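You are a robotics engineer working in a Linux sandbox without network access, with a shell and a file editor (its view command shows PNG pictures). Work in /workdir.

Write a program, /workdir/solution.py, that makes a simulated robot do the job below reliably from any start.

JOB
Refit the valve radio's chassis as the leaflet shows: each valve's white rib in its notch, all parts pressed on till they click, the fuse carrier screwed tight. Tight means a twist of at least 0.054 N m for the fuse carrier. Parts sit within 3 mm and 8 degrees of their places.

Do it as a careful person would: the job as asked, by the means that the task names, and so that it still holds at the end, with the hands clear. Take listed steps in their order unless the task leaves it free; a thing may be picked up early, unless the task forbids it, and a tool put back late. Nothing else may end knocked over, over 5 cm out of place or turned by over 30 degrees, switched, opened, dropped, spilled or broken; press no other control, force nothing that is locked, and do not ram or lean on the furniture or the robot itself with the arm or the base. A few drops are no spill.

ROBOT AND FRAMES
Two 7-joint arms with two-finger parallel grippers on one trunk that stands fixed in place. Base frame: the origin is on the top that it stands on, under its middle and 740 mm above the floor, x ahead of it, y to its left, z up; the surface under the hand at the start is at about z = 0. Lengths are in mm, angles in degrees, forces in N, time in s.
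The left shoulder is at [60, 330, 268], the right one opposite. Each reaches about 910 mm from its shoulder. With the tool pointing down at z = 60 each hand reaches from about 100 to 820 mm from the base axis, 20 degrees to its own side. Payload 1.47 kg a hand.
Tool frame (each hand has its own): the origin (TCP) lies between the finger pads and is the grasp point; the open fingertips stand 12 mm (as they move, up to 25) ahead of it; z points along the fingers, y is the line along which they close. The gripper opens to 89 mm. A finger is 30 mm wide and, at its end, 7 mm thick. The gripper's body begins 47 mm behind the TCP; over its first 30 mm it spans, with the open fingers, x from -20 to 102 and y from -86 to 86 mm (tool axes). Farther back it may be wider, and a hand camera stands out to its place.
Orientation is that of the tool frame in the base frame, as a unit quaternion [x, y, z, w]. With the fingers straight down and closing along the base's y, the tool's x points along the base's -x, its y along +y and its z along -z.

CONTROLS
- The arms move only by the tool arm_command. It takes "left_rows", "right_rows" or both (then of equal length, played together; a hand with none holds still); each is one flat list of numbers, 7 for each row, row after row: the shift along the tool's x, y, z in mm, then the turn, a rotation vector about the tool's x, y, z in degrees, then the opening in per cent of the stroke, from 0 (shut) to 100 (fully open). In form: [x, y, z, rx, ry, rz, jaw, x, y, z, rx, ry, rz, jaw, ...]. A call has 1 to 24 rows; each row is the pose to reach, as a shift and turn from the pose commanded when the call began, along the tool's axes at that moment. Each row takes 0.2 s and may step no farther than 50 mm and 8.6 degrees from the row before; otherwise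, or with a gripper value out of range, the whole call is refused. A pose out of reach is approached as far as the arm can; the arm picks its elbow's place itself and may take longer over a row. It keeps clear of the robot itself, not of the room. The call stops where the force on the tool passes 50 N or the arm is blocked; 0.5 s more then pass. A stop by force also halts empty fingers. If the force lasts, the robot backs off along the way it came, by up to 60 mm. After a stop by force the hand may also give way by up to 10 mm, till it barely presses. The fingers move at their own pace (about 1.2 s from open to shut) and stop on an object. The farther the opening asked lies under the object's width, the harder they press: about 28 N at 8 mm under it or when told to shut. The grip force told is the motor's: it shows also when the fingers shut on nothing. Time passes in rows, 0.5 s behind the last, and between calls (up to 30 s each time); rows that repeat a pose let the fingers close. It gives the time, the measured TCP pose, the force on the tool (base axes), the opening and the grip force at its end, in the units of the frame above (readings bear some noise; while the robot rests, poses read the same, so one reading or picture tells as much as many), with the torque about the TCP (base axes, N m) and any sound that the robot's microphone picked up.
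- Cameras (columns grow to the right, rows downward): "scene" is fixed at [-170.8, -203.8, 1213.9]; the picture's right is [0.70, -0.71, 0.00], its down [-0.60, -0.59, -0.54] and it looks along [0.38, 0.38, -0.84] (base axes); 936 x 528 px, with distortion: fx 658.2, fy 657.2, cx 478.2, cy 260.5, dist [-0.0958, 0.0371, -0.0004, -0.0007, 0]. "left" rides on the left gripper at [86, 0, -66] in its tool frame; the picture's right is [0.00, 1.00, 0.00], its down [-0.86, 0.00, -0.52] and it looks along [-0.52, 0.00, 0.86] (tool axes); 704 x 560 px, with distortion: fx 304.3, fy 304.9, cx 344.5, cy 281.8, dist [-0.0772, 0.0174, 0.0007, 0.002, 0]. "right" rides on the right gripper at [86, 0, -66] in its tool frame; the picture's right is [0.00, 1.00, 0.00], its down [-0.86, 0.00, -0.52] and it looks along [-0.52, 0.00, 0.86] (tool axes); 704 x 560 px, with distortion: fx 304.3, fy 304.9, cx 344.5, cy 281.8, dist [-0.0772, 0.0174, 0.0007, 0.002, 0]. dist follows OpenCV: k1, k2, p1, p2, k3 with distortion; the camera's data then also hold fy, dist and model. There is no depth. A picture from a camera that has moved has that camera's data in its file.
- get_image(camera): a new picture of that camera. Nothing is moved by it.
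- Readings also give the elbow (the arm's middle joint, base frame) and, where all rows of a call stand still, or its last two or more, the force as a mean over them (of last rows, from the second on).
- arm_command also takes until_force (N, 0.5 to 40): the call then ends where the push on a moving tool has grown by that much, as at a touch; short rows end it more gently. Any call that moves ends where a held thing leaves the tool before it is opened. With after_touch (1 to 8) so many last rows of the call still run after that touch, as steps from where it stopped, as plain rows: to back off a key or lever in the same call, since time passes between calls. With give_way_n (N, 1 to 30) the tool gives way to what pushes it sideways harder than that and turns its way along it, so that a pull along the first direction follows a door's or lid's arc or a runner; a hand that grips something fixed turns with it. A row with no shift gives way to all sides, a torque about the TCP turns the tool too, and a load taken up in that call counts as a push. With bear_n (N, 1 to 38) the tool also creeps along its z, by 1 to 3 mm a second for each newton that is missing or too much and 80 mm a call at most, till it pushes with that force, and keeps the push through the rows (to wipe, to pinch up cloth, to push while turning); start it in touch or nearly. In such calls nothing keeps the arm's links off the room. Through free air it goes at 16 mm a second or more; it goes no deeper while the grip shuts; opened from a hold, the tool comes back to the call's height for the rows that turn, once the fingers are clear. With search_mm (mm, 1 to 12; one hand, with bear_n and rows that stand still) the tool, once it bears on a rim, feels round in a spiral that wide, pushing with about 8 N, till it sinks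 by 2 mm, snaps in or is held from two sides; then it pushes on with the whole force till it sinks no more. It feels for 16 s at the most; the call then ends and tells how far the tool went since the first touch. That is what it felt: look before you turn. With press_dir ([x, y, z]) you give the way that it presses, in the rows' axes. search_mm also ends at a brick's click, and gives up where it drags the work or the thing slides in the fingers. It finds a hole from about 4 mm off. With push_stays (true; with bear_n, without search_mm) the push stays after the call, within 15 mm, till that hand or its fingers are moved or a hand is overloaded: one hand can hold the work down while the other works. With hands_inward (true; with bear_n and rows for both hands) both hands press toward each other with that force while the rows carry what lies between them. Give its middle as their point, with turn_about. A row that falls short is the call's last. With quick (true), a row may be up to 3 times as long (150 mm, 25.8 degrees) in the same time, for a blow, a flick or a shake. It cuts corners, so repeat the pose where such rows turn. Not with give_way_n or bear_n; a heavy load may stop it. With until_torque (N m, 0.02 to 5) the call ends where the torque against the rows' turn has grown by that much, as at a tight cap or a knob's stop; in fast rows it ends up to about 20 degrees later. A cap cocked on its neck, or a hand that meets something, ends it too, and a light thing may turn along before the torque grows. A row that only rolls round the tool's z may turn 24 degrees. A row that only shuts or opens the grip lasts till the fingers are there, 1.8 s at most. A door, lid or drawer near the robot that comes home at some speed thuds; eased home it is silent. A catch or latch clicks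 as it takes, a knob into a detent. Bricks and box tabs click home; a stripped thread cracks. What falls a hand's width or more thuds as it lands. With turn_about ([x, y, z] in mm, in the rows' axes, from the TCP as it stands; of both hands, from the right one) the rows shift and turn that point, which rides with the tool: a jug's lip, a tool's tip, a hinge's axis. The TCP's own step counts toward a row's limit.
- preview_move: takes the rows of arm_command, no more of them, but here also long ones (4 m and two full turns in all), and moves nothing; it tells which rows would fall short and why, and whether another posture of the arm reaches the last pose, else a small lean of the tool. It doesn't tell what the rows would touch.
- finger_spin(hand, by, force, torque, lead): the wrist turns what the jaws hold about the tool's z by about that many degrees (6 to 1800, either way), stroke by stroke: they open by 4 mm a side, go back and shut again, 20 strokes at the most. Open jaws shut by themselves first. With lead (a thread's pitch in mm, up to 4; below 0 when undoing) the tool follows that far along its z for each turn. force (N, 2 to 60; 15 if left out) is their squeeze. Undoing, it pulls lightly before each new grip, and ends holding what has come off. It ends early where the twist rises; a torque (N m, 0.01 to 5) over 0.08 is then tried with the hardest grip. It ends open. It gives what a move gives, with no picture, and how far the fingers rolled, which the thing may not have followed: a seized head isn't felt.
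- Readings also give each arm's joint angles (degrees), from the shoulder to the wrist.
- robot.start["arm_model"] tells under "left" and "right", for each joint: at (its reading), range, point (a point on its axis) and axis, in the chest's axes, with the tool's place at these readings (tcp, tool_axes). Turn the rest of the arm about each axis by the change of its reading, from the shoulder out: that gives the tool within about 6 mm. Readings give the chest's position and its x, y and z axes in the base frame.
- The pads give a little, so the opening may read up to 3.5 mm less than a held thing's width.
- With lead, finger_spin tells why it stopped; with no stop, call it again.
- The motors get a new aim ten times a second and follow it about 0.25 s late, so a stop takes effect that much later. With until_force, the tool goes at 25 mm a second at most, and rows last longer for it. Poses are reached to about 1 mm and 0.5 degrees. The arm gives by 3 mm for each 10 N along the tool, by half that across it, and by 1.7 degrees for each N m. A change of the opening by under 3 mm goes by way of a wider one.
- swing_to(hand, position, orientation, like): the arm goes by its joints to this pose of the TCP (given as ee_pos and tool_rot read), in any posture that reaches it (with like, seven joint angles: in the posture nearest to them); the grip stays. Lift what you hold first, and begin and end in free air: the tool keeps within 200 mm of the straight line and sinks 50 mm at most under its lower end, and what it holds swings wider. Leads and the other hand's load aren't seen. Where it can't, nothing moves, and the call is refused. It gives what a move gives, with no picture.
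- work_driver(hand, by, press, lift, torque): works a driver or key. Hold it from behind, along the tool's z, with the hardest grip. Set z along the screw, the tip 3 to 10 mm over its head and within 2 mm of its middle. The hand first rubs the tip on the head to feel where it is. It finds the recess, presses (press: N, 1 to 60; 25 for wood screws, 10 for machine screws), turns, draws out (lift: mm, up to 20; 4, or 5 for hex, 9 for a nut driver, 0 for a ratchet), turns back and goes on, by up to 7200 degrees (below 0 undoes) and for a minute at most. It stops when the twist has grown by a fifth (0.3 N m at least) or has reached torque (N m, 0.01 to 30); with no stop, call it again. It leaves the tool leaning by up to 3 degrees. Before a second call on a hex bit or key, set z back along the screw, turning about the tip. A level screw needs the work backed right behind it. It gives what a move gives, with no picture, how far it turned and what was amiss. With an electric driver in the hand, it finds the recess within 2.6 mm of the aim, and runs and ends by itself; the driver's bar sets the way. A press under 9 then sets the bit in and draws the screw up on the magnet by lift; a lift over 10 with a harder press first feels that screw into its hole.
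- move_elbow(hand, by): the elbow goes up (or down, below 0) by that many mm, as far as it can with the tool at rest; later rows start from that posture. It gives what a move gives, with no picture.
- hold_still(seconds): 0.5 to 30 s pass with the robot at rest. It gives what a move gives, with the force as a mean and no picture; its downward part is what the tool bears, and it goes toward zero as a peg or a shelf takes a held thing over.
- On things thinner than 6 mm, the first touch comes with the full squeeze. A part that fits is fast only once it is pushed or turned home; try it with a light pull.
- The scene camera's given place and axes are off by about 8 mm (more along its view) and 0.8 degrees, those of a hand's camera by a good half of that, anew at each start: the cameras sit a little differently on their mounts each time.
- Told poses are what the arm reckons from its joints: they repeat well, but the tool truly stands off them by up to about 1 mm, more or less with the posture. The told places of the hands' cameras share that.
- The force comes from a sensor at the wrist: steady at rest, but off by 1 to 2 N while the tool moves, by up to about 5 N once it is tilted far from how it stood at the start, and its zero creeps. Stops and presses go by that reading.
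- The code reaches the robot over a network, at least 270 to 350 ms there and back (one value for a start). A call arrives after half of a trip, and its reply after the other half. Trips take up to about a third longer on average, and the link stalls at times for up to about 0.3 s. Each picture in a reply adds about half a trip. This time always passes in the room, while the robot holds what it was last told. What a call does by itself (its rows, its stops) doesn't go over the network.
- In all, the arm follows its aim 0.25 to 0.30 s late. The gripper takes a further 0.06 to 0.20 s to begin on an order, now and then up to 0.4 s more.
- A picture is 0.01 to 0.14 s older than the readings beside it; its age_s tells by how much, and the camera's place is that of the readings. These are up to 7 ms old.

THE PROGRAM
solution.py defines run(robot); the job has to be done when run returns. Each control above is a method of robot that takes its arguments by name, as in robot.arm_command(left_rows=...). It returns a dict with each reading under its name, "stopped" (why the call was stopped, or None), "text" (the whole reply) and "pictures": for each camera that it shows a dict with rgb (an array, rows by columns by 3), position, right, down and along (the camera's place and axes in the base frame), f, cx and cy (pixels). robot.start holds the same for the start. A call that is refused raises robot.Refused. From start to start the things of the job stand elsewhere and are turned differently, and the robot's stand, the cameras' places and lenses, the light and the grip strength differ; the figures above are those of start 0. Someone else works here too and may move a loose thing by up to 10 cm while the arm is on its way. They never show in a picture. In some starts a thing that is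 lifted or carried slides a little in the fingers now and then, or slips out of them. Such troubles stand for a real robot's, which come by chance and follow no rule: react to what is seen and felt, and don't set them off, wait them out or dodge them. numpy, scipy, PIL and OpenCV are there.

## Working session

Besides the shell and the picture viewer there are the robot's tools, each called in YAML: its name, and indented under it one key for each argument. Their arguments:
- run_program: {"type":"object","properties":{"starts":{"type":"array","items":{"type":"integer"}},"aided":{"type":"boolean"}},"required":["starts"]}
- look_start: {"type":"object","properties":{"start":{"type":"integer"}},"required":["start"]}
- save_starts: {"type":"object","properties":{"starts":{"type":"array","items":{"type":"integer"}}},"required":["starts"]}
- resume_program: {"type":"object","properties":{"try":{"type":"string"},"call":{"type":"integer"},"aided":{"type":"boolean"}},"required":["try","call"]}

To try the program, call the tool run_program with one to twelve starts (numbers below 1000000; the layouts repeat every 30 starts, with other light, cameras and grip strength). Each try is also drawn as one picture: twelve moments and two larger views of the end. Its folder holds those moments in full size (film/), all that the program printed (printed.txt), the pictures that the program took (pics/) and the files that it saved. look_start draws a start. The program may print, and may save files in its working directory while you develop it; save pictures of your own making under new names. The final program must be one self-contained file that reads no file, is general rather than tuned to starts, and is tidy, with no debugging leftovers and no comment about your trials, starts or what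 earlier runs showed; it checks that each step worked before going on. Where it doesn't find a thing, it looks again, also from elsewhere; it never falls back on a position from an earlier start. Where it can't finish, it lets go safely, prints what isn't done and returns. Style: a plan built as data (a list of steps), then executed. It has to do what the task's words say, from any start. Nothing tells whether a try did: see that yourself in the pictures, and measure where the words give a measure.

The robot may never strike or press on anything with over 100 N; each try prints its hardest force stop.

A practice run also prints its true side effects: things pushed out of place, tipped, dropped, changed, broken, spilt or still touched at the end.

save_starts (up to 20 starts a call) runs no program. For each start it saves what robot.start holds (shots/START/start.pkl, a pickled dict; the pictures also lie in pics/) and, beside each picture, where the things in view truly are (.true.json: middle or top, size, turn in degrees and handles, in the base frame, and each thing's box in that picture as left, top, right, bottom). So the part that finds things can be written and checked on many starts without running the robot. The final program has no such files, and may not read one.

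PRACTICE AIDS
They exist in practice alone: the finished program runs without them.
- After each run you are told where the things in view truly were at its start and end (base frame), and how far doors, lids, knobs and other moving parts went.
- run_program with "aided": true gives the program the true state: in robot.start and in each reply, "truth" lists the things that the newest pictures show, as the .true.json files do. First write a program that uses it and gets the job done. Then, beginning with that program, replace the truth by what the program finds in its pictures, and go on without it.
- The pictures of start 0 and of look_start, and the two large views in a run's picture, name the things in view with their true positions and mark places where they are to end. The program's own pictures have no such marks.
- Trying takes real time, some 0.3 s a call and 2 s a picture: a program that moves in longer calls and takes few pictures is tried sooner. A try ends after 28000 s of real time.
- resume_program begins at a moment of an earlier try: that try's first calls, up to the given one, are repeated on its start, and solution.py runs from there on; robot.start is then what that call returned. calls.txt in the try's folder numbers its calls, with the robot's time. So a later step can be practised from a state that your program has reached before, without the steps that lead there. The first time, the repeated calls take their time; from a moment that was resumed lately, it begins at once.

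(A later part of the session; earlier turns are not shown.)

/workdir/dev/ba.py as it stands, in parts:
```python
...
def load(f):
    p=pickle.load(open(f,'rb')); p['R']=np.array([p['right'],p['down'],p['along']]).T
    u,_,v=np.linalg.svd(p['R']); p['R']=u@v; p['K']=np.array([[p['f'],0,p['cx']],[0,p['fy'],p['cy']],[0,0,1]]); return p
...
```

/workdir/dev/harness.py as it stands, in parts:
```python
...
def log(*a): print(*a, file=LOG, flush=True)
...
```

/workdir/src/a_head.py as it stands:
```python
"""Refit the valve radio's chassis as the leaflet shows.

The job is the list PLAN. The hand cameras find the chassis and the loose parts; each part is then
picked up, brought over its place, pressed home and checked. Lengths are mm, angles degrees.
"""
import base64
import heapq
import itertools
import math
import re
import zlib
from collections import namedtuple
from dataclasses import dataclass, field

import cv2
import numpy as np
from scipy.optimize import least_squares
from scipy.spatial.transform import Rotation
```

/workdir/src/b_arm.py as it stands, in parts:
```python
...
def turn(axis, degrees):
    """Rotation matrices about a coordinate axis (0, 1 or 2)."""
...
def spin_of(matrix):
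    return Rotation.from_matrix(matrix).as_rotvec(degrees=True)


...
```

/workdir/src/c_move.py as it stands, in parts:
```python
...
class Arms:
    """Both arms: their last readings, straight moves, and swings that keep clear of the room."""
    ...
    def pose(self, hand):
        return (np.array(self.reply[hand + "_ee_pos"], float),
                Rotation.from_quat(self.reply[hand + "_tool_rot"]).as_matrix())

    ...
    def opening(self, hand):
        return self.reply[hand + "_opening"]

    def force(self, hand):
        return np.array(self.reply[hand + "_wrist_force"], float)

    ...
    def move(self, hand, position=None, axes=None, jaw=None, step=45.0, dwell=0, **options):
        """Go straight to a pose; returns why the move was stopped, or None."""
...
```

```bash
cd /workdir; python3 dev/fits.py '01[12]_*' can | grep -v square | cut -c1-260; tail -n 3 /tmp/l1.log /tmp/l2.log
```

```text
start8 734 screening T(0.7,-0.1,-0.3|0,0,1) P(1.1,-0.2,-0.4|-2,1,8) P(2.0,-0.2,-0.5|-3,0,11)
start8 754 screening T(0.6,1.3,9.6|-0,0,-0) S(0.2,2.0,-0.1|1,-0,1)*
start100 520 screening T(0.7,0.0,0.7|0,-0,1) P(1.0,-0.5,0.6|-0,3,7) P(1.0,-0.5,0.6|-1,4,10)
start100 540 screening T(0.5,-0.3,0.3|-0,0,1) P(1.6,-0.8,0.2|-1,2,7) P(1.7,-0.9,0.1|-3,3,12)
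start100 560 screening T(0.8,1.1,0.8|0,0,1) P(1.8,1.2,0.8|-1,-1,7) P(1.9,1.3,0.8|-4,-1,12)
start101 750 screening T(0.7,0.5,7.8|0,0,-0) S(1.2,1.9,-0.9|-0,0,1)*
start101 769 screening T(0.7,-0.4,8.1|0,-0,-0) S(-2.9,-1.1,-1.6|1,-1,0)*
start102 435 screening T(0.5,0.5,9.4|0,1,0) S(0.2,0.9,0.9|1,-0,1)*
start102 454 screening T(0.1,-0.1,1.7|-0,0,2) P(0.7,0.0,0.9|-2,-2,8)*
start102 489 screening T(-0.3,0.1,10.8|-0,-0,0) S(2.4,0.1,0.6|1,-1,1)*
start90 772 screening T(-1.6,-0.8,9.8|0,-0,0)pop S(-0.8,-1.3,1.6|-1,-1,1) P(-0.5,-1.0,1.5|-4,-2,8) P(-0.5,-1.0,1.4|-6,-3,13)
start90 795 screening T(0.0,0.1,9.3|-0,0,-0) S(-0.9,0.1,0.9|-1,-0,0)*
start90 814 screening T(-0.2,0.4,10.5|-0,-0,1) S(-0.7,-1.6,0.4|0,-0,1)*
start91 445 screening T(-0.6,0.6,9.3|0,0,0) S(1.2,0.7,-0.5|1,0,1)*
start91 464 screening T(0.3,-0.1,-0.5|0,1,1) P(0.5,-0.2,-0.5|-2,4,9) P(0.7,-0.2,-0.5|-3,5,12)
start91 486 screening T(0.4,-1.1,9.0|0,0,-0) S(0.6,1.4,-0.9|6,-3,6) P(0.6,1.4,-0.9|6,-3,8) P(0.7,1.5,-0.9|5,-4,13)
start92 693 screening T(0.6,-0.3,9.0|-0,0,-0) S(-0.6,1.4,0.1|-0,-1,0) P(0.6,1.2,-0.2|-3,-1,9) P(0.9,1.1,-0.3|-4,-2,12)
start92 715 screening T(0.9,-0.2,10.3|-0,-0,1) S(1.8,1.9,0.0|0,-1,1)*
start92 734 screening T(-0.5,0.2,10.2|0,-0,1) S(0.8,2.2,-0.4|-0,0,1) P(1.1,1.7,-0.3|-4,4,10) P(1.4,1.6,-0.4|-5,5,14)
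start93 498 screening T(1.1,0.1,0.2|1,0,1) P(1.4,0.6,0.1|-0,-4,8) P(1.5,0.4,0.2|-0,-6,12)
start93 518 screening T(-0.6,0.4,0.5|0,0,1) P(-0.7,0.6,0.5|0,-3,9) P(-0.7,0.7,0.5|-0,-3,12)
start93 538 screening T(0.6,0.2,0.9|-1,-0,1) P(1.1,0.9,0.8|-1,-1,6) P(1.1,0.9,0.8|-2,-2,12)
start94 213 screening T(0.3,0.9,10.2|-0,0,1) S(-0.6,-2.4,0.2|1,-1,0)*pop
start94 232 screening T(0.9,-0.4,10.0|0,0,1) S(0.9,-3.1,0.1|0,-0,1) P(1.3,-3.3,-0.1|-0,-0,6) P(1.4,-3.4,-0.1|-3,1,12)
start94 256 screening T(-0.8,-0.1,11.1|0,0,1) S(0.9,-0.6,0.9|1,-1,0) P(1.4,-1.3,1.0|-2,2,9) P(1.4,-1.3,1.0|-4,2,11)
start95 784 screening T(0.9,-0.1,9.5|-0,0,-0)pop S(0.0,-0.6,0.2|-3,1,0)*
start95 803 screening T(-0.2,0.1,19.3|-0,-0,0) S(-2.1,-0.4,0.1|0,-0,1)*pop
start95 822 screening T(1.1,-0.2,10.0|-1,0,0) S(-0.4,0.9,-0.1|0,0,1)*
start96 447 screening T(1.4,-0.9,0.0|0,-0,1) P(1.5,-1.0,0.0|-2,0,7) P(1.6,-1.1,0.0|-4,1,12)
start96 467 screening T(0.2,0.6,10.0|-0,0,0) S(0.3,0.1,0.7|-1,-1,1)pop P(-0.2,-0.4,0.2|-5,1,7)*
start96 487 screening T(-0.2,-0.3,10.0|0,0,1) S(-1.2,-1.5,-0.2|0,-0,1) P(-0.8,-2.3,-0.4|-2,3,9) P(-0.8,-2.4,-0.4|-3,4,14)
start97 67 screening T(-0.6,0.4,9.9|0,0,0) S(-2.0,-0.6,0.4|0,1,1)*
start99 479 screening T(0.4,-0.1,0.6|-1,0,1) P(0.5,-0.5,0.5|-2,3,9) P(0.4,-0.6,0.5|-2,5,12)
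start99 499 screening T(-0.4,-0.9,0.8|1,-1,1) P(0.2,-1.7,0.5|-1,1,6) P(0.3,-1.9,0.5|-2,3,11)
start99 522 screening T(0.6,0.9,10.6|-0,-0,1) S(0.7,-1.2,0.4|-0,0,1)*pop
knob {'TS*': 29, 'T*': 6, 'TSPP*': 1}
coil {'T*': 4, 'TS*': 22}
link {'TS*': 10, 'TSPPF': 2, 'F': 1, 'T*': 1}
capacitor {'TS*': 21, 'TSPPF': 31, 'TSP*': 2, 'F': 1}
filter {'T*': 5, 'TS*': 19, 'TP*': 1, 'TPPF': 1, 'TPP*': 1}
valve {'T*': 20, 'TSPPF': 8, 'TS*': 42, 'TS*m': 1}
can {'T*': 6, 'TPP': 11, 'TS*': 15, 'TP*': 1, 'TSPP': 7, 'TSP*': 1}
carrier {'TSss': 7, 'TSssssF': 1, 'Tsss': 1, 'Tss': 1}
==> /tmp/l1.log <==
28 [-0.06 -0.88  0.  ] 32
011_start25 212 211 {'left': array([0.38, 1.19, 0.  ]), 'right': array([0., 0., 0.])}
012_start100 174 173 {'left': array([-0.5 , -0.94,  0.  ]), 'right': array([0., 0., 0.])}

==> /tmp/l2.log <==
27 [-0.12 -0.06  0.  ] 34
29 [0.25 0.75 0.  ] 41
011_start8 253 253 {'left': array([-0.88, -0.5 ,  0.  ]), 'right': array([0.  , 0.94, 0.  ])}
```

```bash
cd /workdir; grep -n -A14 "== fit screening" runs/012_start93/log.txt | cut -c1-230 | head -n 50; sed -n 495,505p runs/012_start93/calls.txt | cut -c1-200
```

```text
553:== fit screening can [218.2 156.6  44.6] tcp z 104.9
554-   494 swing r 998.8  [218.7 157.0 225.0] F [-0.2  0.6 -0.2] M -0.08 -0.02 0.02 o 39.2 28.0 
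555-   495 look r chassis 155/207 [-1.3  3.2 -0.3] held true-est(tool) [0.7 1.0 0.3]  tilt 0 cpu 0.3
556-   496 arm_c r 1001.3  [216.7 159.8 187.6] F [-0.6  0.8  0.2] M -0.12 -0.09 0.03 o 39.2 27.7 
557-   497 look r chassis 139/179 [-1.2  2.6 -0.3] held true-est(tool) [ 0.7  0.7 -0.3]  tilt 0 cpu 0.2
558-   498 arm_c r 1003.2  [216.6 159.2 187.1] F [-0.5  0.9  0.3] M -0.13 -0.07 0.03 o 39.2 27.9 
559-   499 arm_c r 1008.8 {'until_force': 4} [217.7 159.3 105.1] F [0.2 1.1 1.1] M -0.05 -0.02 0.02 o 39.2 28.0 TOUCH; the commanded pose now lies on th
560-   500 arm_c r 1010.6 {'bear_n': 8} [218.0 159.8 105.0] F [-1.0 -2.6  8.1] M -0.08 0.02 0.04 o 39.2 28.2 
561-   501 arm_c r 1012.3 {'bear_n': 12} [218.1 159.6 105.1] F [-0.6 -4.7 12.1] M -0.2 0.03 0.03 o 39.2 28.5 
562-   502 arm_c r 1014.0  [218.0 159.5 105.1] F [0.1 0.4 0.5] M -0.07 0.02 0.03 o 49.2 0.0 
563-   503 arm_c r 1016.0  [216.5 158.6 218.9] F [-0.2  0.9  0.0] M -0.14 -0.03 0.02 o 49.2 0.0 
564-   504 look r chassis 168/239 [-1.0  2.6 -0.4] target true-est [ 1.1 -2.4  0.4]  tilt 0 doubt 0.0 trust 0.0 UNSEEN cpu 0.3
565-== pick screening can right [381.3  14.8   0.0] pitch 0 cost 16 standing
566-   505 swing r 1018.7  [381.6  14.3 192.2] F [-0.1  0.5  0.3] M -0.09 0.0 0.02 o 49.2 0.0 
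567-   506 arm_c r 1020.1  [381.6  14.5 192.4] F [-0.4  0.9  0.7] M -0.15 -0.06 0.03 o 49.2 0.0 
--
575:== fit screening can [221.0  36.8  44.6] tcp z 105.1
576-   514 swing r 1032.9  [221.0  36.8 224.9] F [-0.3  0.3  0.2] M -0.04 -0.04 0.03 o 39.2 27.4 
577-   515 look r chassis 145/181 [-0.8  2.5 -0.7] held true-est(tool) [ 1.5  0.5 -0.4]  tilt 1 cpu 0.3
578-   516 arm_c r 1035.3  [220.1  39.7 187.4] F [-0.3  0.3  0.3] M -0.04 -0.05 0.02 o 39.2 28.2 
579-   517 look r chassis 126/170 [-0.7  2.1 -0.4] held true-est(tool) [1.9 0.4 0.1]  tilt 0 cpu 0.2
580-   518 arm_c r 1037.2  [221.4  39.1 186.2] F [-0.6  0.5  0.1] M -0.07 -0.09 0.02 o 39.2 28.1 
581-   519 arm_c r 1042.7 {'until_force': 4} [220.8  39.5 105.6] F [-0.2  0.7  1.0] M -0.05 -0.13 0.03 o 39.2 28.1 TOUCH; the commanded pose now lies on th
582-   520 arm_c r 1044.3 {'bear_n': 8} [220.7  39.7 105.6] F [-0.3 -2.9  9.2] M -0.21 -0.13 0.02 o 39.2 27.6 
583-   521 arm_c r 1046.1 {'bear_n': 12} [220.7  39.8 105.6] F [-1.0 -2.8 12.6] M -0.26 -0.05 0.02 o 39.2 27.5 
584-   522 arm_c r 1047.9  [220.8  39.5 105.5] F [-0.6  0.1  0.7] M -0.02 -0.08 0.02 o 49.2 0.1 
585-   523 arm_c r 1050.1  [220.3  39.5 219.6] F [-0.4  0.3  0.7] M -0.04 -0.06 0.02 o 49.2 0.0 
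586-   524 look r chassis 152/221 [-0.9  2.2 -0.7] target true-est [-0.2 -1.5  0.4]  tilt 0 doubt 0.0 trust 0.0 UNSEEN cpu 0.3
587-== pick screening can right [ 514.0 -231.3    0.0] pitch 0 cost 13 standing
588-   525 swing r 1052.8  [ 514.9 -232.5  192.5] F [-0.1  0.3  0.6] M -0.07 -0.01 0.03 o 49.2 0.1 
589-   526 arm_c r 1054.2  [ 514.2 -231.2  192.2] F [-0.5  0.7  0.8] M -0.1 -0.08 0.02 o 49.2 0.1 
--
597:== fit screening can [223.8 -83.1  44.6] tcp z 104.7
598-   534 swing r 1067.1  [223.9 -83.0 225.0] F [-0.5  0.5  0.3] M -0.06 -0.07 0.01 o 38.4 28.1 
599-   535 look r chassis 158/220 [-0.7  2.1  0.4] held true-est(tool) [-0.1 -0.1 -0.9]  tilt 0 cpu 0.3
600-   536 arm_c r 1069.7  [223.2 -81.2 186.8] F [-0.7  0.9  0.4] M -0.13 -0.11 0.02 o 38.4 28.1 
601-   537 look r chassis 133/193 [-0.6  1.7  0.3] held true-est(tool) [-0.2  0.9 -0.7]  tilt 1 cpu 0.3
602-   538 arm_c r 1071.8  [223.2 -81.3 186.7] F [-0.2  0.5  0.1] M -0.07 -0.02 0.02 o 38.4 27.9 
603-   539 arm_c r 1077.2 {'until_force': 4} [223.8 -81.1 105.6] F [-0.8  0.4  0.9] M -0.08 -0.12 0.02 o 38.4 27.8 TOUCH; the commanded pose now lies on th
604-   540 arm_c r 1078.8 {'bear_n': 8} [224.3 -80.4 105.5] F [-1.1 -0.1  6.6] M -0.18 -0.09 0.02 o 38.4 27.7 
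605-   541 arm_c r 1080.5 {'bear_n': 12} [224.3 -80.4 105.5] F [-2.1 -2.0 12.0] M -0.25 0.0 0.02 o 38.4 28.5 
606-   542 arm_c r 1082.3  [224.3 -80.3 105.5] F [-1.0  0.6  0.4] M -0.09 -0.15 0.02 o 49.2 0.1 
607-   543 arm_c r 1084.5  [223.4 -81.4 218.7] F [-0.5  0.6  0.1] M -0.08 -0.07 0.01 o 49.2 0.0 
608-   544 look r chassis 157/233 [-0.8  1.8  0.3] target true-est [ 0.3 -2.1  0.4]  tilt 0 doubt 0.0 trust 0.0 UNSEEN cpu 0.3
609-   545 swing l 1086.4  [378.3 513.9 391.7] F [ 0.5  0.2 -0.1] M -0.04 0.07 0.01 o 50.8 0.1 
610-   546 swing r 1088.2  [ 299.0 -152.7  218.6] F [-1.3  1.2  0.4] M -0.17 -0.18 0.01 o 49.6 0.1 
611-   547 swing r 1091.3  [ 154.8 -685.5  391.5] F [-0.2  0.7  0.3] M -0.09 -0.01 0.01 o 49.2 0.0 
495 1001.3 s arm_command
496 1001.6 s get_image
497 1003.2 s arm_command
498 1008.8 s arm_command
499 1010.6 s arm_command
500 1012.3 s arm_command
501 1014.0 s arm_command
502 1016.0 s arm_command
503 1016.4 s get_image
504 1018.7 s swing_to
505 1020.1 s arm_command
```

```bash
cd /workdir; cat > dev/exp_head.py <<'EOF'

np.set_printoptions(precision=1, suppress=True, linewidth=200, floatmode='fixed')
class X:
    def __init__(s, robot, hand):
        s.A = Arms(robot); s.h = hand; s.r = robot; s.p0, s.R0 = s.A.pose(hand); s.F0 = s.A.force(hand); s.A.jaw[hand] = s.A.opening(hand) - 12 if robot.start[hand + '_finger_force'] > 5 else s.A.opening(hand)
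    def show(s, tag):
        A, h = s.A, s.h; p, R = A.pose(h); o = A.reply
        ex = [l[:90] for l in o['text'].split('\n') if l and not re.match(r'(time|left_|right_|chest|head pan|(left|right) joints allow|stopped in|truth)', l)]
        print(tag, p - s.p0, 'rot', spin_of(R @ s.R0.T), 'F', A.force(h) - s.F0, 'M', *o[h + '_moment'], 'o', o[h + '_opening'], o[h + '_finger_force'], (o['stopped'] or '')[-60:-30], *ex)
    def to(s, d, yaw=0, **k):
        s.A.move(s.h, s.p0 + d, turn(2, yaw) @ s.R0, **k); s.show(f'to{d}{yaw or ""}{k or ""}')
    def push(s, f, dwell=3, yaw=None, **k):
        down = -s.A.aim[s.h][1][2]; s.A.move(s.h, axes=None if yaw is None else turn(2, yaw) @ s.R0, dwell=dwell, bear_n=f, press_dir=down.tolist(), **k); s.show(f'push{f}{"" if yaw is None else " yaw%d" % yaw}{k or ""}')
    def jaw(s, j): s.A.move(s.h, jaw=j); s.show(f'jaw{j}')
EOF
cat > dev/exp.sh <<'EOF'
#!/bin/bash
cd /workdir; cat src/a_head.py src/b_arm.py src/c_move.py dev/exp_head.py - > solution.py; python3 -m py_compile solution.py
EOF
chmod +x dev/exp.sh; dev/exp.sh <<'EOF'
def run(robot):
    x = X(robot, 'right'); x.show('start')
    x.to((0, 0, 1.5), dwell=2); x.to((0, 0, 3), dwell=2); x.to((0, 0, 6), dwell=2)
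    x.to((0, 0, -1), dwell=2)
    x.to((0, 0, 3), dwell=2); x.to((0, 0, 6), dwell=2)
    x.push(8); x.push(16); x.push(8, yaw=15); x.push(8, yaw=30); x.push(8, yaw=45);x.push(8, yaw=60)
    x.to((0, 0, 3), yaw=60, dwell=2); x.to((0, 0, 6), yaw=60, dwell=2)
EOF
```

```text
(no output)
```

resume_program:
  try: "012_start93"
  call: 498

```text
start 93: the program ran to its end; ended at 1037 s after 14 calls; force stops 0; side effects: vr screen2 is still touched; picture: runs/013_start93/film.png
truly, at the start (base frame, mm): radio chassis middle [209.0, 23.0, 48.0], turned -89.0 degrees; red valve middle [442.0, 110.0, 38.0], turned -70.0 degrees; screening can middle [382.0, 16.0, 32.0], turned 89.0 degrees; screening can middle [515.0, -232.0, 32.0], turned 35.0 degrees; blue valve middle [250.0, 368.0, 38.0], turned -23.0 degrees; screening can middle [253.0, -214.0, 32.0], turned -76.0 degrees; square filter can middle [325.0, -208.0, 26.0], turned -123.0 degrees; square filter can middle [407.0, -176.0, 26.0], turned 147.0 degrees; black valve middle [364.0, 249.0, 48.0], turned -89.0 degrees; silver valve middle [389.0, 172.0, 46.0], turned -134.0 degrees; orange capacitor middle [458.0, -45.0, 29.0], turned -177.0 degrees; orange capacitor middle [346.0, -275.0, 29.0], turned -86.0 degrees; fuse carrier middle [175.0, 285.0, 14.0], turned -65.0 degrees; white voltage link middle [364.0, -41.0, 12.0], turned 137.0 degrees; green wave coil middle [264.0, 257.0, 18.0], turned 159.0 degrees; yellow wave coil middle [323.0, 317.0, 18.0], turned 9.0 degrees
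truly, at the end (base frame, mm): radio chassis middle [208.0, 24.0, 48.0], turned -88.0 degrees; red valve middle [218.0, 158.0, 85.0], turned -80.0 degrees; screening can middle [382.0, 16.0, 32.0], turned 89.0 degrees; gold valve middle [219.0, 40.0, 83.0], turned -88.0 degrees; screening can middle [515.0, -232.0, 32.0], turned 35.0 degrees; blue valve middle [223.0, -80.0, 83.0], turned -88.0 degrees; screening can middle [218.0, 157.0, 90.0], turned 162.0 degrees; square filter can middle [217.0, 100.0, 71.0], turned -88.0 degrees; square filter can middle [221.0, -20.0, 71.0], turned -178.0 degrees; black valve middle [278.0, 162.0, 93.0], turned -88.0 degrees; silver valve middle [280.0, 99.0, 91.0], turned -88.0 degrees; orange capacitor middle [285.0, -17.0, 75.0], turned 78.0 degrees; orange capacitor middle [281.0, 38.0, 75.0], turned -143.0 degrees; fuse carrier middle [289.0, -119.0, 97.0], turned 106.0 degrees; white voltage link middle [287.0, -82.0, 95.0], turned 92.0 degrees; green wave coil middle [140.0, 170.0, 63.0], turned 101.0 degrees
start [0.0 0.0 0.0] rot [0.0 0.0 0.0] F [0.0 0.0 0.0] M -0.06 -0.01 0.02 o 39.2 27.6 ose now lies on the row's line
to(0, 0, 1.5){'dwell': 2} [-0.4 -0.2  1.0] rot [0.0 0.0 0.0] F [-0.7  0.2 -0.8] M -0.1 -0.08 0.02 o 39.2 28.1 
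to(0, 0, 3){'dwell': 2} [-0.3 -0.5  3.0] rot [0.0 0.0 0.0] F [-0.1  0.2 -1.1] M -0.11 0.0 0.02 o 39.2 27.4 
to(0, 0, 6){'dwell': 2} [-0.6 -0.3  5.9] rot [0.0 0.0 0.0] F [-0.7 -0.1 -1.3] M -0.05 -0.08 0.02 o 39.2 27.8 
to(0, 0, -1){'dwell': 2} [-0.1  0.0 -0.3] rot [0.0 0.0 0.0] F [-0.4 -0.3  0.7] M -0.11 -0.03 0.02 o 39.2 27.6 
to(0, 0, 3){'dwell': 2} [-0.1  0.0  2.7] rot [0.0 0.0 0.0] F [-0.6 -0.1 -0.9] M -0.07 -0.07 0.02 o 39.2 27.9 
to(0, 0, 6){'dwell': 2} [0.0 0.2 5.6] rot [0.0 0.0 0.0] F [-0.2  0.1 -1.2] M -0.09 -0.01 0.02 o 39.2 27.4 
push8 [-1.1 -0.1 -4.8] rot [ 0.2  0.0 -0.1] F [-1.1  2.0 -1.3] M -0.02 -0.05 0.02 o 39.2 27.8 
push16 [ -1.6   1.2 -10.8] rot [0.0 0.0 0.0] F [-5.1 -5.6 14.8] M -0.26 -0.01 0.03 o 39.2 28.3 
push8 yaw15 [ -1.1   0.9 -11.2] rot [ 0.2 -0.0 15.1] F [-2.1 -1.5  7.3] M -0.09 0.02 0.02 o 39.2 27.9 
push8 yaw30 [ -1.5   1.6 -11.3] rot [ 0.0 -0.1 29.6] F [-2.3 -0.8  6.8] M -0.01 0.03 -0.02 o 39.2 27.5 
push8 yaw45 [ -1.2   1.3 -11.3] rot [ 0.1  0.1 45.4] F [-2.2  1.1  5.8] M -0.08 -0.05 0.01 o 39.2 28.2 
push8 yaw60 [ -1.5   1.9 -11.7] rot [-0.2  0.1 60.1] F [-3.5  0.0  6.4] M 0.0 0.1 -0.01 o 39.2 27.8 
to(0, 0, 3)60{'dwell': 2} [ 0.0 -2.0 -1.1] rot [ 0.0  0.2 60.1] F [-3.4  1.1 -1.1] M -0.07 0.02 0.02 o 39.2 28.2  heard: pop
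to(0, 0, 6)60{'dwell': 2} [ 1.0 -1.7  2.0] rot [-0.1  0.1 60.1] F [-1.6  0.1 -1.1] M -0.02 -0.03 0.01 o 39.2 27.9
```

```bash
cd /workdir; dev/exp.sh <<'EOF'
def run(robot):
    x = X(robot, 'right'); print(x.p0)
    x.to((-1.5, 1.2, 1), dwell=2); x.to((-1.5, 1.2, -14), step=4, until_force=4)
    z = x.A.pose('right')[0][2] - x.p0[2]
    if z > -8: x.push(8, search_mm=3); z = x.A.pose('right')[0][2] - x.p0[2]
    c = (x.A.pose('right')[0] - x.p0).round(1); z = round(z - 1.5, 1)
    for d in [(0, 0), (1, 0), (1, 1), (0, 1), (-1, 1), (-1, 0), (-1, -1), (0, -1), (1, -1), (0,0)]:
        if 'snap' in x.A.sounds: break
        x.to((round(float(c[0] + d[0]),1), round(float(c[1] + d[1]),1), float(z)), dwell=2)
    for dz in (1.5, 3, 4.5, 6): x.to((float(c[0]), float(c[1]), round(float(z + dz),1)), dwell=2)
EOF
```

```text
(no output)
```

resume_program:
  try: "012_start93"
  call: 498

```text
start 93: the program ran to its end; ended at 1038 s after 16 calls; force stops 0; side effects: vr screen2 is still touched; picture: runs/014_start93/film.png
truly, at the start (base frame, mm): radio chassis middle [209.0, 23.0, 48.0], turned -89.0 degrees; red valve middle [442.0, 110.0, 38.0], turned -70.0 degrees; screening can middle [382.0, 16.0, 32.0], turned 89.0 degrees; screening can middle [515.0, -232.0, 32.0], turned 35.0 degrees; blue valve middle [250.0, 368.0, 38.0], turned -23.0 degrees; screening can middle [253.0, -214.0, 32.0], turned -76.0 degrees; square filter can middle [325.0, -208.0, 26.0], turned -123.0 degrees; square filter can middle [407.0, -176.0, 26.0], turned 147.0 degrees; black valve middle [364.0, 249.0, 48.0], turned -89.0 degrees; silver valve middle [389.0, 172.0, 46.0], turned -134.0 degrees; orange capacitor middle [458.0, -45.0, 29.0],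 turned -177.0 degrees; orange capacitor middle [346.0, -275.0, 29.0], turned -86.0 degrees; fuse carrier middle [175.0, 285.0, 14.0], turned -65.0 degrees; white voltage link middle [364.0, -41.0, 12.0], turned 137.0 degrees; green wave coil middle [264.0, 257.0, 18.0], turned 159.0 degrees; yellow wave coil middle [323.0, 317.0, 18.0], turned 9.0 degrees
truly, at the end (base frame, mm): radio chassis middle [208.0, 24.0, 48.0], turned -88.0 degrees; red valve middle [214.0, 160.0, 83.0], turned -88.0 degrees; screening can middle [382.0, 16.0, 32.0], turned 89.0 degrees; gold valve middle [219.0, 40.0, 83.0], turned -88.0 degrees; blue valve middle [223.0, -80.0, 83.0], turned -88.0 degrees; screening can middle [214.0, 160.0, 82.0], turned 105.0 degrees; square filter can middle [217.0, 100.0, 71.0], turned -88.0 degrees; square filter can middle [221.0, -20.0, 71.0], turned -178.0 degrees; black valve middle [278.0, 162.0, 93.0], turned -88.0 degrees; silver valve middle [280.0, 99.0, 91.0], turned -88.0 degrees; orange capacitor middle [285.0, -17.0, 75.0], turned 78.0 degrees; orange capacitor middle [281.0, 39.0, 75.0], turned -143.0 degrees; fuse carrier middle [289.0, -119.0, 97.0], turned 106.0 degrees; white voltage link middle [287.0, -82.0, 95.0], turned 92.0 degrees; green wave coil middle [140.0, 170.0, 63.0], turned 101.0 degrees; yellow wave coil middle [142.0, 125.0, 63.0], turned 13.0 degrees
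[217.7 159.3 115.0]
to(-1.5, 1.2, 1){'dwell': 2} [-2.2  0.8  1.1] rot [0.0 0.0 0.0] F [-0.4  0.0 -1.0] M -0.08 -0.04 0.03 o 39.2 28.6 
to(-1.5, 1.2, -14){'step': 4, 'until_force': 4} [ -2.2   1.3 -10.0] rot [0.0 0.0 0.0] F [-0.3 -0.4  0.2] M -0.1 -0.01 0.03 o 39.2 28.1 ose now lies on the row's line
to(-2.2, 1.3, -11.5){'dwell': 2} [ -2.2   1.4 -10.1] rot [ 0.0 -0.1 -0.0] F [-0.8 -0.4  2.0] M -0.15 -0.06 0.03 o 39.2 27.6 
to(-1.2, 1.3, -11.5){'dwell': 2} [ -2.1   1.5 -10.0] rot [0.0 0.0 0.0] F [-2.0 -1.4  2.3] M -0.15 -0.02 0.03 o 39.2 27.9 
to(-1.2, 2.3, -11.5){'dwell': 2} [ -2.1   1.5 -10.0] rot [0.0 0.0 0.0] F [-1.9 -1.1  2.4] M -0.17 -0.02 0.03 o 39.2 28.1 
to(-2.2, 2.3, -11.5){'dwell': 2} [ -2.2   1.6 -10.0] rot [-0.2 -0.0 -0.1] F [-0.9 -2.6  3.4] M -0.21 -0.04 0.03 o 39.2 28.1 
to(-3.2, 2.3, -11.5){'dwell': 2} [ -2.3   1.6 -10.0] rot [-0.2 -0.1 -0.1] F [ 0.6 -2.4  2.9] M -0.18 -0.02 0.02 o 39.2 28.0 
to(-3.2, 1.3, -11.5){'dwell': 2} [ -2.6   1.4 -10.1] rot [ 0.1 -0.2 -0.1] F [ 1.3 -0.2  1.7] M -0.09 -0.1 0.01 o 39.2 27.9 
to(-3.2, 0.3, -11.5){'dwell': 2} [ -2.8   0.6 -10.1] rot [ 0.1 -0.1 -0.0] F [1.0 1.7 1.9] M -0.09 -0.06 0.02 o 39.2 27.7 
to(-2.2, 0.3, -11.5){'dwell': 2} [ -2.7   0.3 -10.1] rot [ 0.1  0.0 -0.0] F [-0.6  1.1  2.0] M -0.03 -0.04 0.04 o 39.2 28.0 
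to(-1.2, 0.3, -11.5){'dwell': 2} [ -2.5   0.2 -10.0] rot [0.1 0.1 0.0] F [-1.6  0.5  2.6] M -0.01 -0.03 0.02 o 39.2 27.5 
to(-2.2, 1.3, -11.5){'dwell': 2} [ -2.4   0.7 -10.0] rot [-0.1 -0.0 -0.1] F [-0.9 -1.5  3.4] M -0.12 -0.06 0.02 o 39.2 27.6 
to(-2.2, 1.3, -10.0){'dwell': 2} [ -2.7   0.5 -10.0] rot [ 0.0  0.0 -0.1] F [-0.5 -0.8  0.0] M -0.03 -0.02 0.02 o 39.2 27.7 
to(-2.2, 1.3, -8.5){'dwell': 2} [-2.4  0.9 -8.3] rot [ 0.0  0.0 -0.1] F [-0.3 -0.3 -1.3] M -0.03 -0.02 0.02 o 39.2 27.7 
to(-2.2, 1.3, -7.0){'dwell': 2} [-2.2  0.8 -7.4] rot [ 0.0  0.0 -0.1] F [-0.4 -0.3 -1.0] M -0.04 -0.05 0.02 o 39.2 28.1 
to(-2.2, 1.3, -5.5){'dwell': 2} [-2.6  1.7 -5.3] rot [ 0.0  0.0 -0.1] F [-0.7 -0.1 -1.0] M -0.06 -0.1 0.02 o 39.2 27.5
```

```bash
cd /workdir; dev/exp.sh <<'EOF'
def run(robot):
    x = X(robot, 'right'); A = x.A; here = lambda: A.pose('right')[0] - x.p0
    def r(*v): return tuple(round(float(a), 1) for a in v)
    x.to((-1.5, 1.2, 1), dwell=2); x.to((-1.5, 1.2, -7), step=4, until_force=4)
    W = []
    for d in [(3, 0), (-3, 0), (0, 3), (0, -3)]:
        x.to(r(-1.8 + d[0], 1.1 + d[1], -7), step=0.5, until_force=1.5); W.append(here())
        x.to((-1.8, 1.1, -7), dwell=1)
    c = ((W[0][0] + W[1][0]) / 2 + .3, (W[2][1] + W[3][1]) / 2)
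    def done(): return 'snap' in A.sounds
    x.to(r(*c, -7), dwell=1); x.to(r(*c, -13), step=2, until_force=4)
    if done(): return
    x.to(r(*c, -3), dwell=1); x.to(r(*c, -12), step=20, dwell=1)
    if done(): return
    x.to(r(*c, -14), dwell=1)
    if done(): return
    x.to(r(*c, -17), dwell=1)
    if done(): return
    for yaw in range(-20, -200, -20):
        x.to(r(*c, -6), yaw=yaw); x.to(r(*c, -12), yaw=yaw, dwell=1)
        if done(): return
EOF
```

```text
(no output)
```

resume_program:
  try: "012_start93"
  call: 498

```text
start 93: the program ran to its end; ended at 1062 s after 34 calls; force stops 0; side effects: vr screen2 is still touched; picture: runs/015_start93/film.png
truly, at the start (base frame, mm): radio chassis middle [209.0, 23.0, 48.0], turned -89.0 degrees; red valve middle [442.0, 110.0, 38.0], turned -70.0 degrees; screening can middle [382.0, 16.0, 32.0], turned 89.0 degrees; screening can middle [515.0, -232.0, 32.0], turned 35.0 degrees; blue valve middle [250.0, 368.0, 38.0], turned -23.0 degrees; screening can middle [253.0, -214.0, 32.0], turned -76.0 degrees; square filter can middle [325.0, -208.0, 26.0], turned -123.0 degrees; square filter can middle [407.0, -176.0, 26.0], turned 147.0 degrees; black valve middle [364.0, 249.0, 48.0], turned -89.0 degrees; silver valve middle [389.0, 172.0, 46.0], turned -134.0 degrees; orange capacitor middle [458.0, -45.0, 29.0], turned -177.0 degrees; orange capacitor middle [346.0, -275.0, 29.0], turned -86.0 degrees; fuse carrier middle [175.0, 285.0, 14.0], turned -65.0 degrees; white voltage link middle [364.0, -41.0, 12.0], turned 137.0 degrees; green wave coil middle [264.0, 257.0, 18.0], turned 159.0 degrees; yellow wave coil middle [323.0, 317.0, 18.0], turned 9.0 degrees
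truly, at the end (base frame, mm): radio chassis middle [208.0, 24.0, 48.0], turned -88.0 degrees; red valve middle [214.0, 160.0, 83.0], turned -88.0 degrees; screening can middle [382.0, 16.0, 32.0], turned 89.0 degrees; gold valve middle [219.0, 40.0, 83.0], turned -88.0 degrees; screening can middle [515.0, -232.0, 32.0], turned 35.0 degrees; screening can middle [215.0, 160.0, 77.0], turned -33.0 degrees; square filter can middle [217.0, 100.0, 71.0], turned -88.0 degrees; black valve middle [278.0, 162.0, 93.0], turned -88.0 degrees; silver valve middle [280.0, 99.0, 91.0], turned -88.0 degrees; orange capacitor middle [285.0, -17.0, 75.0], turned 78.0 degrees; orange capacitor middle [281.0, 39.0, 75.0], turned -143.0 degrees; green wave coil middle [140.0, 170.0, 63.0], turned 101.0 degrees; yellow wave coil middle [142.0, 125.0, 63.0], turned 13.0 degrees; purple wave coil middle [220.0, 279.0, 18.0], turned 14.0 degrees; drilled block middle [390.0, 450.0, 6.0], turned -90.0 degrees; radio leaflet middle [606.0, 70.0, 133.0], turned -91.0 degrees
ot [-0.1 -0.0 -0.0] F [-3.7 -7.9 13.7] M -0.29 -0.02 0.0 o 39.2 27.9 
to(-1.7, 0.9, -6.0)-20 [-1.7  0.8 -6.3] rot [  0.0   0.0 -20.0] F [-0.7  0.1 -0.4] M -0.1 -0.09 0.02 o 39.2 28.1 
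to(-1.7, 0.9, -12.0)-20{'dwell': 1} [ -1.7   0.9 -10.4] rot [  0.0   0.0 -19.9] F [-1.2 -1.9  3.2] M -0.12 -0.05 0.03 o 39.2 27.3 
to(-1.7, 0.9, -6.0)-40 [-1.7  0.9 -5.6] rot [ -0.1   0.2 -39.9] F [-0.4 -0.1 -1.1] M -0.06 -0.04 0.01 o 39.2 27.6 
to(-1.7, 0.9, -12.0)-40{'dwell': 1} [ -1.5   1.3 -10.5] rot [ -0.1   0.2 -39.9] F [-1.2 -1.8  2.2] M -0.07 -0.07 0.01 o 39.2 27.7 
to(-1.7, 0.9, -6.0)-60 [-2.2  1.0 -6.3] rot [ -0.1   0.2 -60.1] F [-1.1 -0.3 -0.9] M -0.11 -0.1 0.03 o 39.2 27.8 
to(-1.7, 0.9, -12.0)-60{'dwell': 1} [ -1.8   0.9 -10.4] rot [ -0.2   0.2 -59.9] F [-3.0 -3.3  2.8] M -0.1 -0.01 0.01 o 39.2 28.3 
to(-1.7, 0.9, -6.0)-80 [-1.8  0.8 -6.1] rot [ -0.1  -0.0 -80.1] F [-1.5 -0.1 -0.9] M -0.06 -0.08 0.02 o 39.2 27.7 
to(-1.7, 0.9, -12.0)-80{'dwell': 1} [ -1.9   0.8 -10.5] rot [ -0.2  -0.0 -80.0] F [-2.9 -2.5  2.2] M -0.07 -0.01 0.03 o 39.2 27.9 
to(-1.7, 0.9, -6.0)-100 [-1.7  0.6 -6.3] rot [  -0.2   -0.2 -100.2] F [-2.4 -0.7 -1.1] M -0.05 0.03 0.02 o 39.2 27.2 
to(-1.7, 0.9, -12.0)-100{'dwell': 1} [ -1.9   1.0 -10.5] rot [  -0.2   -0.2 -100.2] F [-2.8 -2.1  2.9] M -0.16 0.0 0.02 o 39.2 27.9 
to(-1.7, 0.9, -6.0)-120 [-2.2  1.1 -5.8] rot [  -0.3   -0.0 -119.9] F [-1.8 -0.7 -1.0] M -0.16 0.03 0.01 o 39.2 28.4 
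to(-1.7, 0.9, -12.0)-120{'dwell': 1} [ -2.0   1.5 -10.3] rot [  -0.3   -0.0 -119.8] F [-3.9 -2.7  3.1] M -0.17 0.07 0.02 o 39.2 28.4 
to(-1.7, 0.9, -6.0)-140 [-2.0  1.3 -6.5] rot [  -0.1   -0.2 -137.8] F [-1.8 -0.3 -1.2] M -0.07 0.01 0.02 o 39.2 27.6 
to(-1.7, 0.9, -12.0)-140{'dwell': 1} [ -2.0   1.3 -10.4] rot [  -0.2   -0.2 -137.8] F [-2.1 -2.0  4.3] M -0.11 -0.03 0.03 o 39.2 27.4 
to(-1.7, 0.9, -6.0)-160 [ -2.0   1.3 -10.4] rot [  -0.2   -0.2 -137.8] F [-2.1 -1.9  4.5] M -0.08 -0.03 0.02 o 39.2 28.1  right hand out of reach, approached as far as the arm can: row 1 (row 1: the arm would mee
to(-1.7, 0.9, -12.0)-160{'dwell': 1} [ -1.9   1.5 -11.8] rot [  -0.1   -0.0 -137.7] F [-4.3 -3.9 13.7] M -0.15 0.01 0.02 o 39.2 27.3 
to(-1.7, 0.9, -6.0)-180 [ -1.9   1.6 -11.8] rot [  -0.1   -0.0 -137.8] F [-4.5 -3.4 13.6] M -0.2 -0.02 0.02 o 39.2 28.5  right hand out of reach, approached as far as the arm can: row 1 (row 1: the arm would mee
to(-1.7, 0.9, -12.0)-180{'dwell': 1} [ -0.8   2.2 -17.1] rot [   0.1    0.1 -137.7] F [-2.9 -1.3 13.2] M -0.16 0.01 0.06 o 39.2 27.3
```

```bash
cd /workdir; head -n 16 runs/015_start93/printed.txt | cut -c1-200; tail -n 2 /tmp/l1.log /tmp/l2.log; tail -n 4 /tmp/train4.log
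```

```text
to(-1.5, 1.2, 1){'dwell': 2} [-2.2  0.8  1.1] rot [0.0 0.0 0.0] F [-0.4  0.0 -1.0] M -0.08 -0.04 0.03 o 39.2 28.6 
to(-1.5, 1.2, -7){'step': 4, 'until_force': 4} [-1.9  1.1 -7.7] rot [0.0 0.0 0.0] F [-0.1  0.2 -1.1] M -0.11 0.0 0.03 o 39.2 27.8 
to(1.2, 1.1, -7.0){'step': 0.5, 'until_force': 1.5} [-1.4  1.1 -7.5] rot [-0.0  0.1  0.0] F [-1.4  0.0 -0.7] M -0.12 -0.02 0.03 o 39.2 28.4 ose now lies on the row's line
to(-1.8, 1.1, -7){'dwell': 1} [-1.4  0.9 -6.5] rot [0.0 0.0 0.0] F [-0.8  0.3 -1.3] M -0.16 -0.05 0.02 o 39.2 28.7 
to(-4.8, 1.1, -7.0){'step': 0.5, 'until_force': 1.5} [-2.7  1.0 -6.8] rot [ 0.0 -0.1 -0.0] F [ 0.5  0.2 -0.8] M -0.16 -0.09 0.02 o 39.2 27.9 ose now lies on the row's line
to(-1.8, 1.1, -7){'dwell': 1} [-1.8  1.1 -7.0] rot [0.0 0.0 0.0] F [-0.3 -0.1 -0.7] M -0.05 -0.03 0.03 o 39.2 28.1 
to(-1.8, 4.1, -7.0){'step': 0.5, 'until_force': 1.5} [-2.0  1.5 -7.3] rot [0.0 0.0 0.0] F [-0.9 -0.5 -0.7] M -0.17 -0.07 0.02 o 39.2 27.3 ose now lies on the row's line
to(-1.8, 1.1, -7){'dwell': 1} [-1.8  1.5 -6.1] rot [0.0 0.0 0.0] F [-0.5 -0.1 -0.8] M -0.13 -0.06 0.02 o 39.2 27.6 
to(-1.8, -1.9, -7.0){'step': 0.5, 'until_force': 1.5} [-2.0  0.3 -6.3] rot [ 0.1  0.0 -0.0] F [-0.5  0.8 -0.3] M -0.09 -0.04 0.02 o 39.2 27.8 ose now lies on the row's line
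to(-1.8, 1.1, -7){'dwell': 1} [-1.9  1.4 -7.7] rot [0.0 0.0 0.0] F [-0.5  0.1 -0.8] M -0.09 -0.04 0.02 o 39.2 27.8 
to(-1.7, 0.9, -7.0){'dwell': 1} [-1.9  1.4 -7.6] rot [0.0 0.0 0.0] F [-0.6  0.2 -0.9] M -0.1 -0.07 0.02 o 39.2 27.5 
to(-1.7, 0.9, -13.0){'step': 2, 'until_force': 4} [-1.9  0.8 -9.9] rot [0.0 0.0 0.0] F [-0.5 -0.2 -0.2] M -0.06 -0.06 0.01 o 39.2 28.3 ose now lies on the row's line
to(-1.7, 0.9, -3.0){'dwell': 1} [-1.6  0.7 -3.4] rot [-0.0  0.1  0.0] F [-0.9  0.0 -1.0] M -0.07 -0.01 0.03 o 39.2 27.8 
to(-1.7, 0.9, -12.0){'step': 20, 'dwell': 1} [ -1.5   1.0 -10.3] rot [0.0 0.0 0.0] F [-2.0 -1.9  3.3] M -0.15 -0.03 0.01 o 39.2 28.3 
to(-1.7, 0.9, -14.0){'dwell': 1} [ -1.6   1.1 -10.4] rot [-0.1 -0.0 -0.0] F [-2.6 -4.3  8.1] M -0.24 -0.03 0.02 o 39.2 27.9 
to(-1.7, 0.9, -17.0){'dwell': 1} [ -1.6   1.3 -10.4] rot [-0.1 -0.0 -0.0] F [-3.7 -7.9 13.7] M -0.29 -0.02 0.0 o 39.2 27.9 
==> /tmp/l1.log <==
012_start95 239 239 {'left': array([1.56, 0.56, 0.  ]), 'right': array([0., 0., 0.])}
012_start97 28 28 {'left': array([0., 0., 0.]), 'right': array([0.69, 0.75, 0.  ])}

==> /tmp/l2.log <==
012_start96 155 155 {'left': array([0.88, 1.81, 0.  ]), 'right': array([ 0.62, -1.25,  0.  ])}
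012_start99 161 160 {'left': array([ 1.75, -0.88,  0.  ]), 'right': array([-0.62,  0.88,  0.  ])}
21750 3379 loss 0.2400 h 0.118 miss 0.184 fp 0.140 rib miss 0.655 fp 0.383
22000 3422 loss 0.2605 h 0.118 miss 0.199 fp 0.138 rib miss 0.637 fp 0.417
22250 3465 loss 0.2639 h 0.121 miss 0.200 fp 0.139 rib miss 0.621 fp 0.418
22500 3514 loss 0.2677 h 0.119 miss 0.199 fp 0.141 rib miss 0.628 fp 0.383
```

```bash
cd /workdir; python3 - <<'EOF'
import json,glob
for n in (3,5):
    for f in sorted(glob.glob(f'shots/{n}/pics/*scene*.true.json')):
        T=json.load(open(f)); T=T['things'] if isinstance(T,dict) else T
        for t in T:
            if 'can' in t['name'] or 'capac' in t['name']: print(n,t)
EOF
ls pics | head -50; python3 dev/fits.py '011_start8' can; grep -c "fit screening" runs/01[12]*/log.txt
```

```text
3 {'name': 'screening can', 'centre': [382.0, 16.0, 32.0], 'size': [39.0, 39.0, 64.0], 'yaw': 89.0, 'tilt': 0, 'foot_top_z': [0.0, 64.0], 'box': [466, 224, 489, 263]}
3 {'name': 'screening can', 'centre': [515.0, -232.0, 32.0], 'size': [39.0, 39.0, 64.0], 'yaw': 35.0, 'tilt': 0, 'foot_top_z': [0.0, 64.0], 'box': [624, 249, 655, 289]}
3 {'name': 'screening can', 'centre': [253.0, -214.0, 32.0], 'size': [39.0, 39.0, 64.0], 'yaw': -76.0, 'tilt': 0, 'foot_top_z': [0.0, 64.0], 'box': [527, 355, 557, 394]}
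3 {'name': 'square filter can', 'centre': [325.0, -208.0, 26.0], 'size': [31.0, 31.0, 52.0], 'yaw': -123.0, 'tilt': 0, 'foot_top_z': [0.0, 52.0], 'box': [552, 324, 580, 359]}
3 {'name': 'square filter can', 'centre': [407.0, -176.0, 26.0], 'size': [31.0, 31.0, 52.0], 'yaw': 147.0, 'tilt': 0, 'foot_top_z': [0.0, 52.0], 'box': [563, 279, 591, 313]}
3 {'name': 'orange capacitor', 'centre': [458.0, -45.0, 29.0], 'size': [25.0, 25.0, 58.0], 'yaw': -177.0, 'tilt': 0, 'foot_top_z': [0.0, 58.0], 'box': [523, 220, 540, 250]}
3 {'name': 'orange capacitor', 'centre': [346.0, -275.0, 29.0], 'size': [25.0, 25.0, 58.0], 'yaw': -86.0, 'tilt': 0, 'foot_top_z': [0.0, 58.0], 'box': [596, 341, 619, 370]}
5 {'name': 'screening can', 'centre': [72.0, 173.0, 32.0], 'size': [39.0, 39.0, 64.0], 'yaw': 80.0, 'tilt': 0, 'foot_top_z': [0.0, 64.0], 'box': [328, 316, 357, 354]}
5 {'name': 'screening can', 'centre': [403.0, -79.0, 32.0], 'size': [39.0, 39.0, 64.0], 'yaw': -111.0, 'tilt': 0, 'foot_top_z': [0.0, 64.0], 'box': [553, 274, 579, 310]}
5 {'name': 'screening can', 'centre': [416.0, -257.0, 32.0], 'size': [39.0, 39.0, 64.0], 'yaw': 173.0, 'tilt': 0, 'foot_top_z': [0.0, 64.0], 'box': [638, 320, 670, 357]}
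5 {'name': 'square filter can', 'centre': [370.0, -164.0, 26.0], 'size': [31.0, 31.0, 52.0], 'yaw': -87.0, 'tilt': 0, 'foot_top_z': [0.0, 52.0], 'box': [581, 313, 608, 347]}
5 {'name': 'square filter can', 'centre': [240.0, -189.0, 26.0], 'size': [31.0, 31.0, 52.0], 'yaw': 95.0, 'tilt': 0, 'foot_top_z': [0.0, 52.0], 'box': [552, 372, 580, 407]}
5 {'name': 'orange capacitor', 'centre': [347.0, -93.0, 29.0], 'size': [25.0, 25.0, 58.0], 'yaw': 79.0, 'tilt': 0, 'foot_top_z': [0.0, 58.0], 'box': [547, 302, 564, 330]}
5 {'name': 'orange capacitor', 'centre': [299.0, -256.0, 29.0], 'size': [25.0, 25.0, 58.0], 'yaw': 10.0, 'tilt': 0, 'foot_top_z': [0.0, 58.0], 'box': [607, 372, 630, 401]}
sheet0.png
sheet1.png
sheet2.png
sheet3.png
sheet4.png
t.png
t2.png
start8 391 square T(-0.8,-0.1,4.8|-0,-0,1) S(1.1,-0.9,-0.3|0,1,1)*
start8 734 screening T(0.7,-0.1,-0.3|0,0,1) P(1.1,-0.2,-0.4|-2,1,8) P(2.0,-0.2,-0.5|-3,0,11)
start8 754 screening T(0.6,1.3,9.6|-0,0,-0) S(0.2,2.0,-0.1|1,-0,1)*
knob {'T*': 2, 'TS*': 1}
coil {'TS*': 3}
capacitor {'TSPPF': 1, 'TS*': 2}
filter {'T*': 1, 'TS*': 1}
valve {'TS*': 4, 'TSPPF': 1}
can {'TPP': 1, 'TS*': 1, 'T*': 1}
runs/011_start25/log.txt:3
runs/011_start8/log.txt:3
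runs/012_start100/log.txt:3
runs/012_start101/log.txt:3
runs/012_start102/log.txt:3
runs/012_start90/log.txt:3
runs/012_start91/log.txt:3
runs/012_start92/log.txt:3
runs/012_start93/log.txt:3
runs/012_start94/log.txt:3
runs/012_start95/log.txt:3
runs/012_start96/log.txt:3
runs/012_start97/log.txt:2
runs/012_start99/log.txt:3
```

```bash
cd /workdir; cat > dev/t30.py <<'EOF'
import glob,re,json,numpy as np
LAY=json.load(open('dev/layouts.json'))
for f in sorted(glob.glob('runs/01[12]*/log.txt')):
    n=int(re.search(r'start(\d+)',f)[1])%30; T=open(f).read().split('== '); out=[]
    for kind in ('screening can','orange capacitor','square filter can','brown knob'):
        things=[]
        for g in sorted(glob.glob(f'shots/{n}/pics/*scene*.true.json')):
            t=json.load(open(g)); t=t['things'] if isinstance(t,dict) else t; things=[np.array(x['centre'][:2]) for x in t if x['name']==kind]
        s=''
        for b in T:
            if b.startswith('pick '+kind):
                p=np.array([float(x) for x in re.search(r'\[(.*?)\]',b)[1].split()])[:2]; d=[np.linalg.norm(p-q) for q in things]; idx=np.argmin(d) if d and min(d)<15 else '?'
            if b.startswith('fit '+kind): s+=f" {idx}{'F' if 'TROUBLE' in b else 'S' if 'snap' in b else '-'}{'p' if 'pop' in b else ''}"
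        out.append(f'{kind[:6]}({len(things)})'+s)
    print(f[5:17],' | '.join(out))
EOF
python3 dev/t30.py
```

```text
011_start25/ screen(3) 0S 1S 2S | orange(2) 0S 1F ?S | square(2) 1S 0S | brown (0) ?S ?S ?S
011_start8/l screen(3) 2- 1S 0S | orange(2) 0F ?S 1S | square(2) 0S 1S | brown (0) ?S ?S ?S
012_start100 screen(3) 1- 2- 0- | orange(2) 1S 0F ?S | square(2) 1S 0S | brown (0) ?S ?S ?S
012_start101 screen(2) ?S 1S 0S | orange(2) 1F 0F ?F ?F ?F ?F ?F ?S ?F ?F ?F ?F ?S | square(2) 0S 1S | brown (0) ?S ?S ?S
012_start102 screen(3) 0S 1S ?S | orange(2) 0S 1S | square(2) 1S 0S | brown (0) ?S ?S ?S
012_start90/ screen(3) 1-p 0S 2S | orange(2) 1S 0S | square(2) 1S 0S | brown (0) ?S ?S ?S
012_start91/ screen(3) 0S 2- 1- | orange(2) 1S 0S | square(2) 0F 1S ?S | brown (0) ?S ?S ?S
012_start92/ screen(3) 2- 1S 0- | orange(2) 1F 0S ?F ?F ?F ?S | square(2) 1S 0S | brown (0) ?S ?S ?S
012_start93/ screen(3) 2- 0- 1- | orange(2) 0F 1S ?S | square(2) 0S 1S | brown (0) ?S ?S ?S
012_start94/ screen(3) 1Sp 2- ?- | orange(2) | square(2) 0S 1S | brown (0)
012_start95/ screen(3) 0Sp 1Sp 2S | orange(2) 0F 1F ?F ?F ?S ?F ?F ?F ?F ?F ?F ?F ?F | square(2) 0S 1S | brown (0) ?S ?S ?S
012_start96/ screen(3) 2- 1Sp 0- | orange(2) 1S 0S | square(2) 0S 1S | brown (0) ?S ?S ?S
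012_start97/ screen(3) 1S 0S | orange(2) | square(2) | brown (0)
012_start99/ screen(3) 1- 2- 0Sp | orange(2) 1S 0F ?S | square(2) 1S 0S | brown (0) ?S ?S ?S
```

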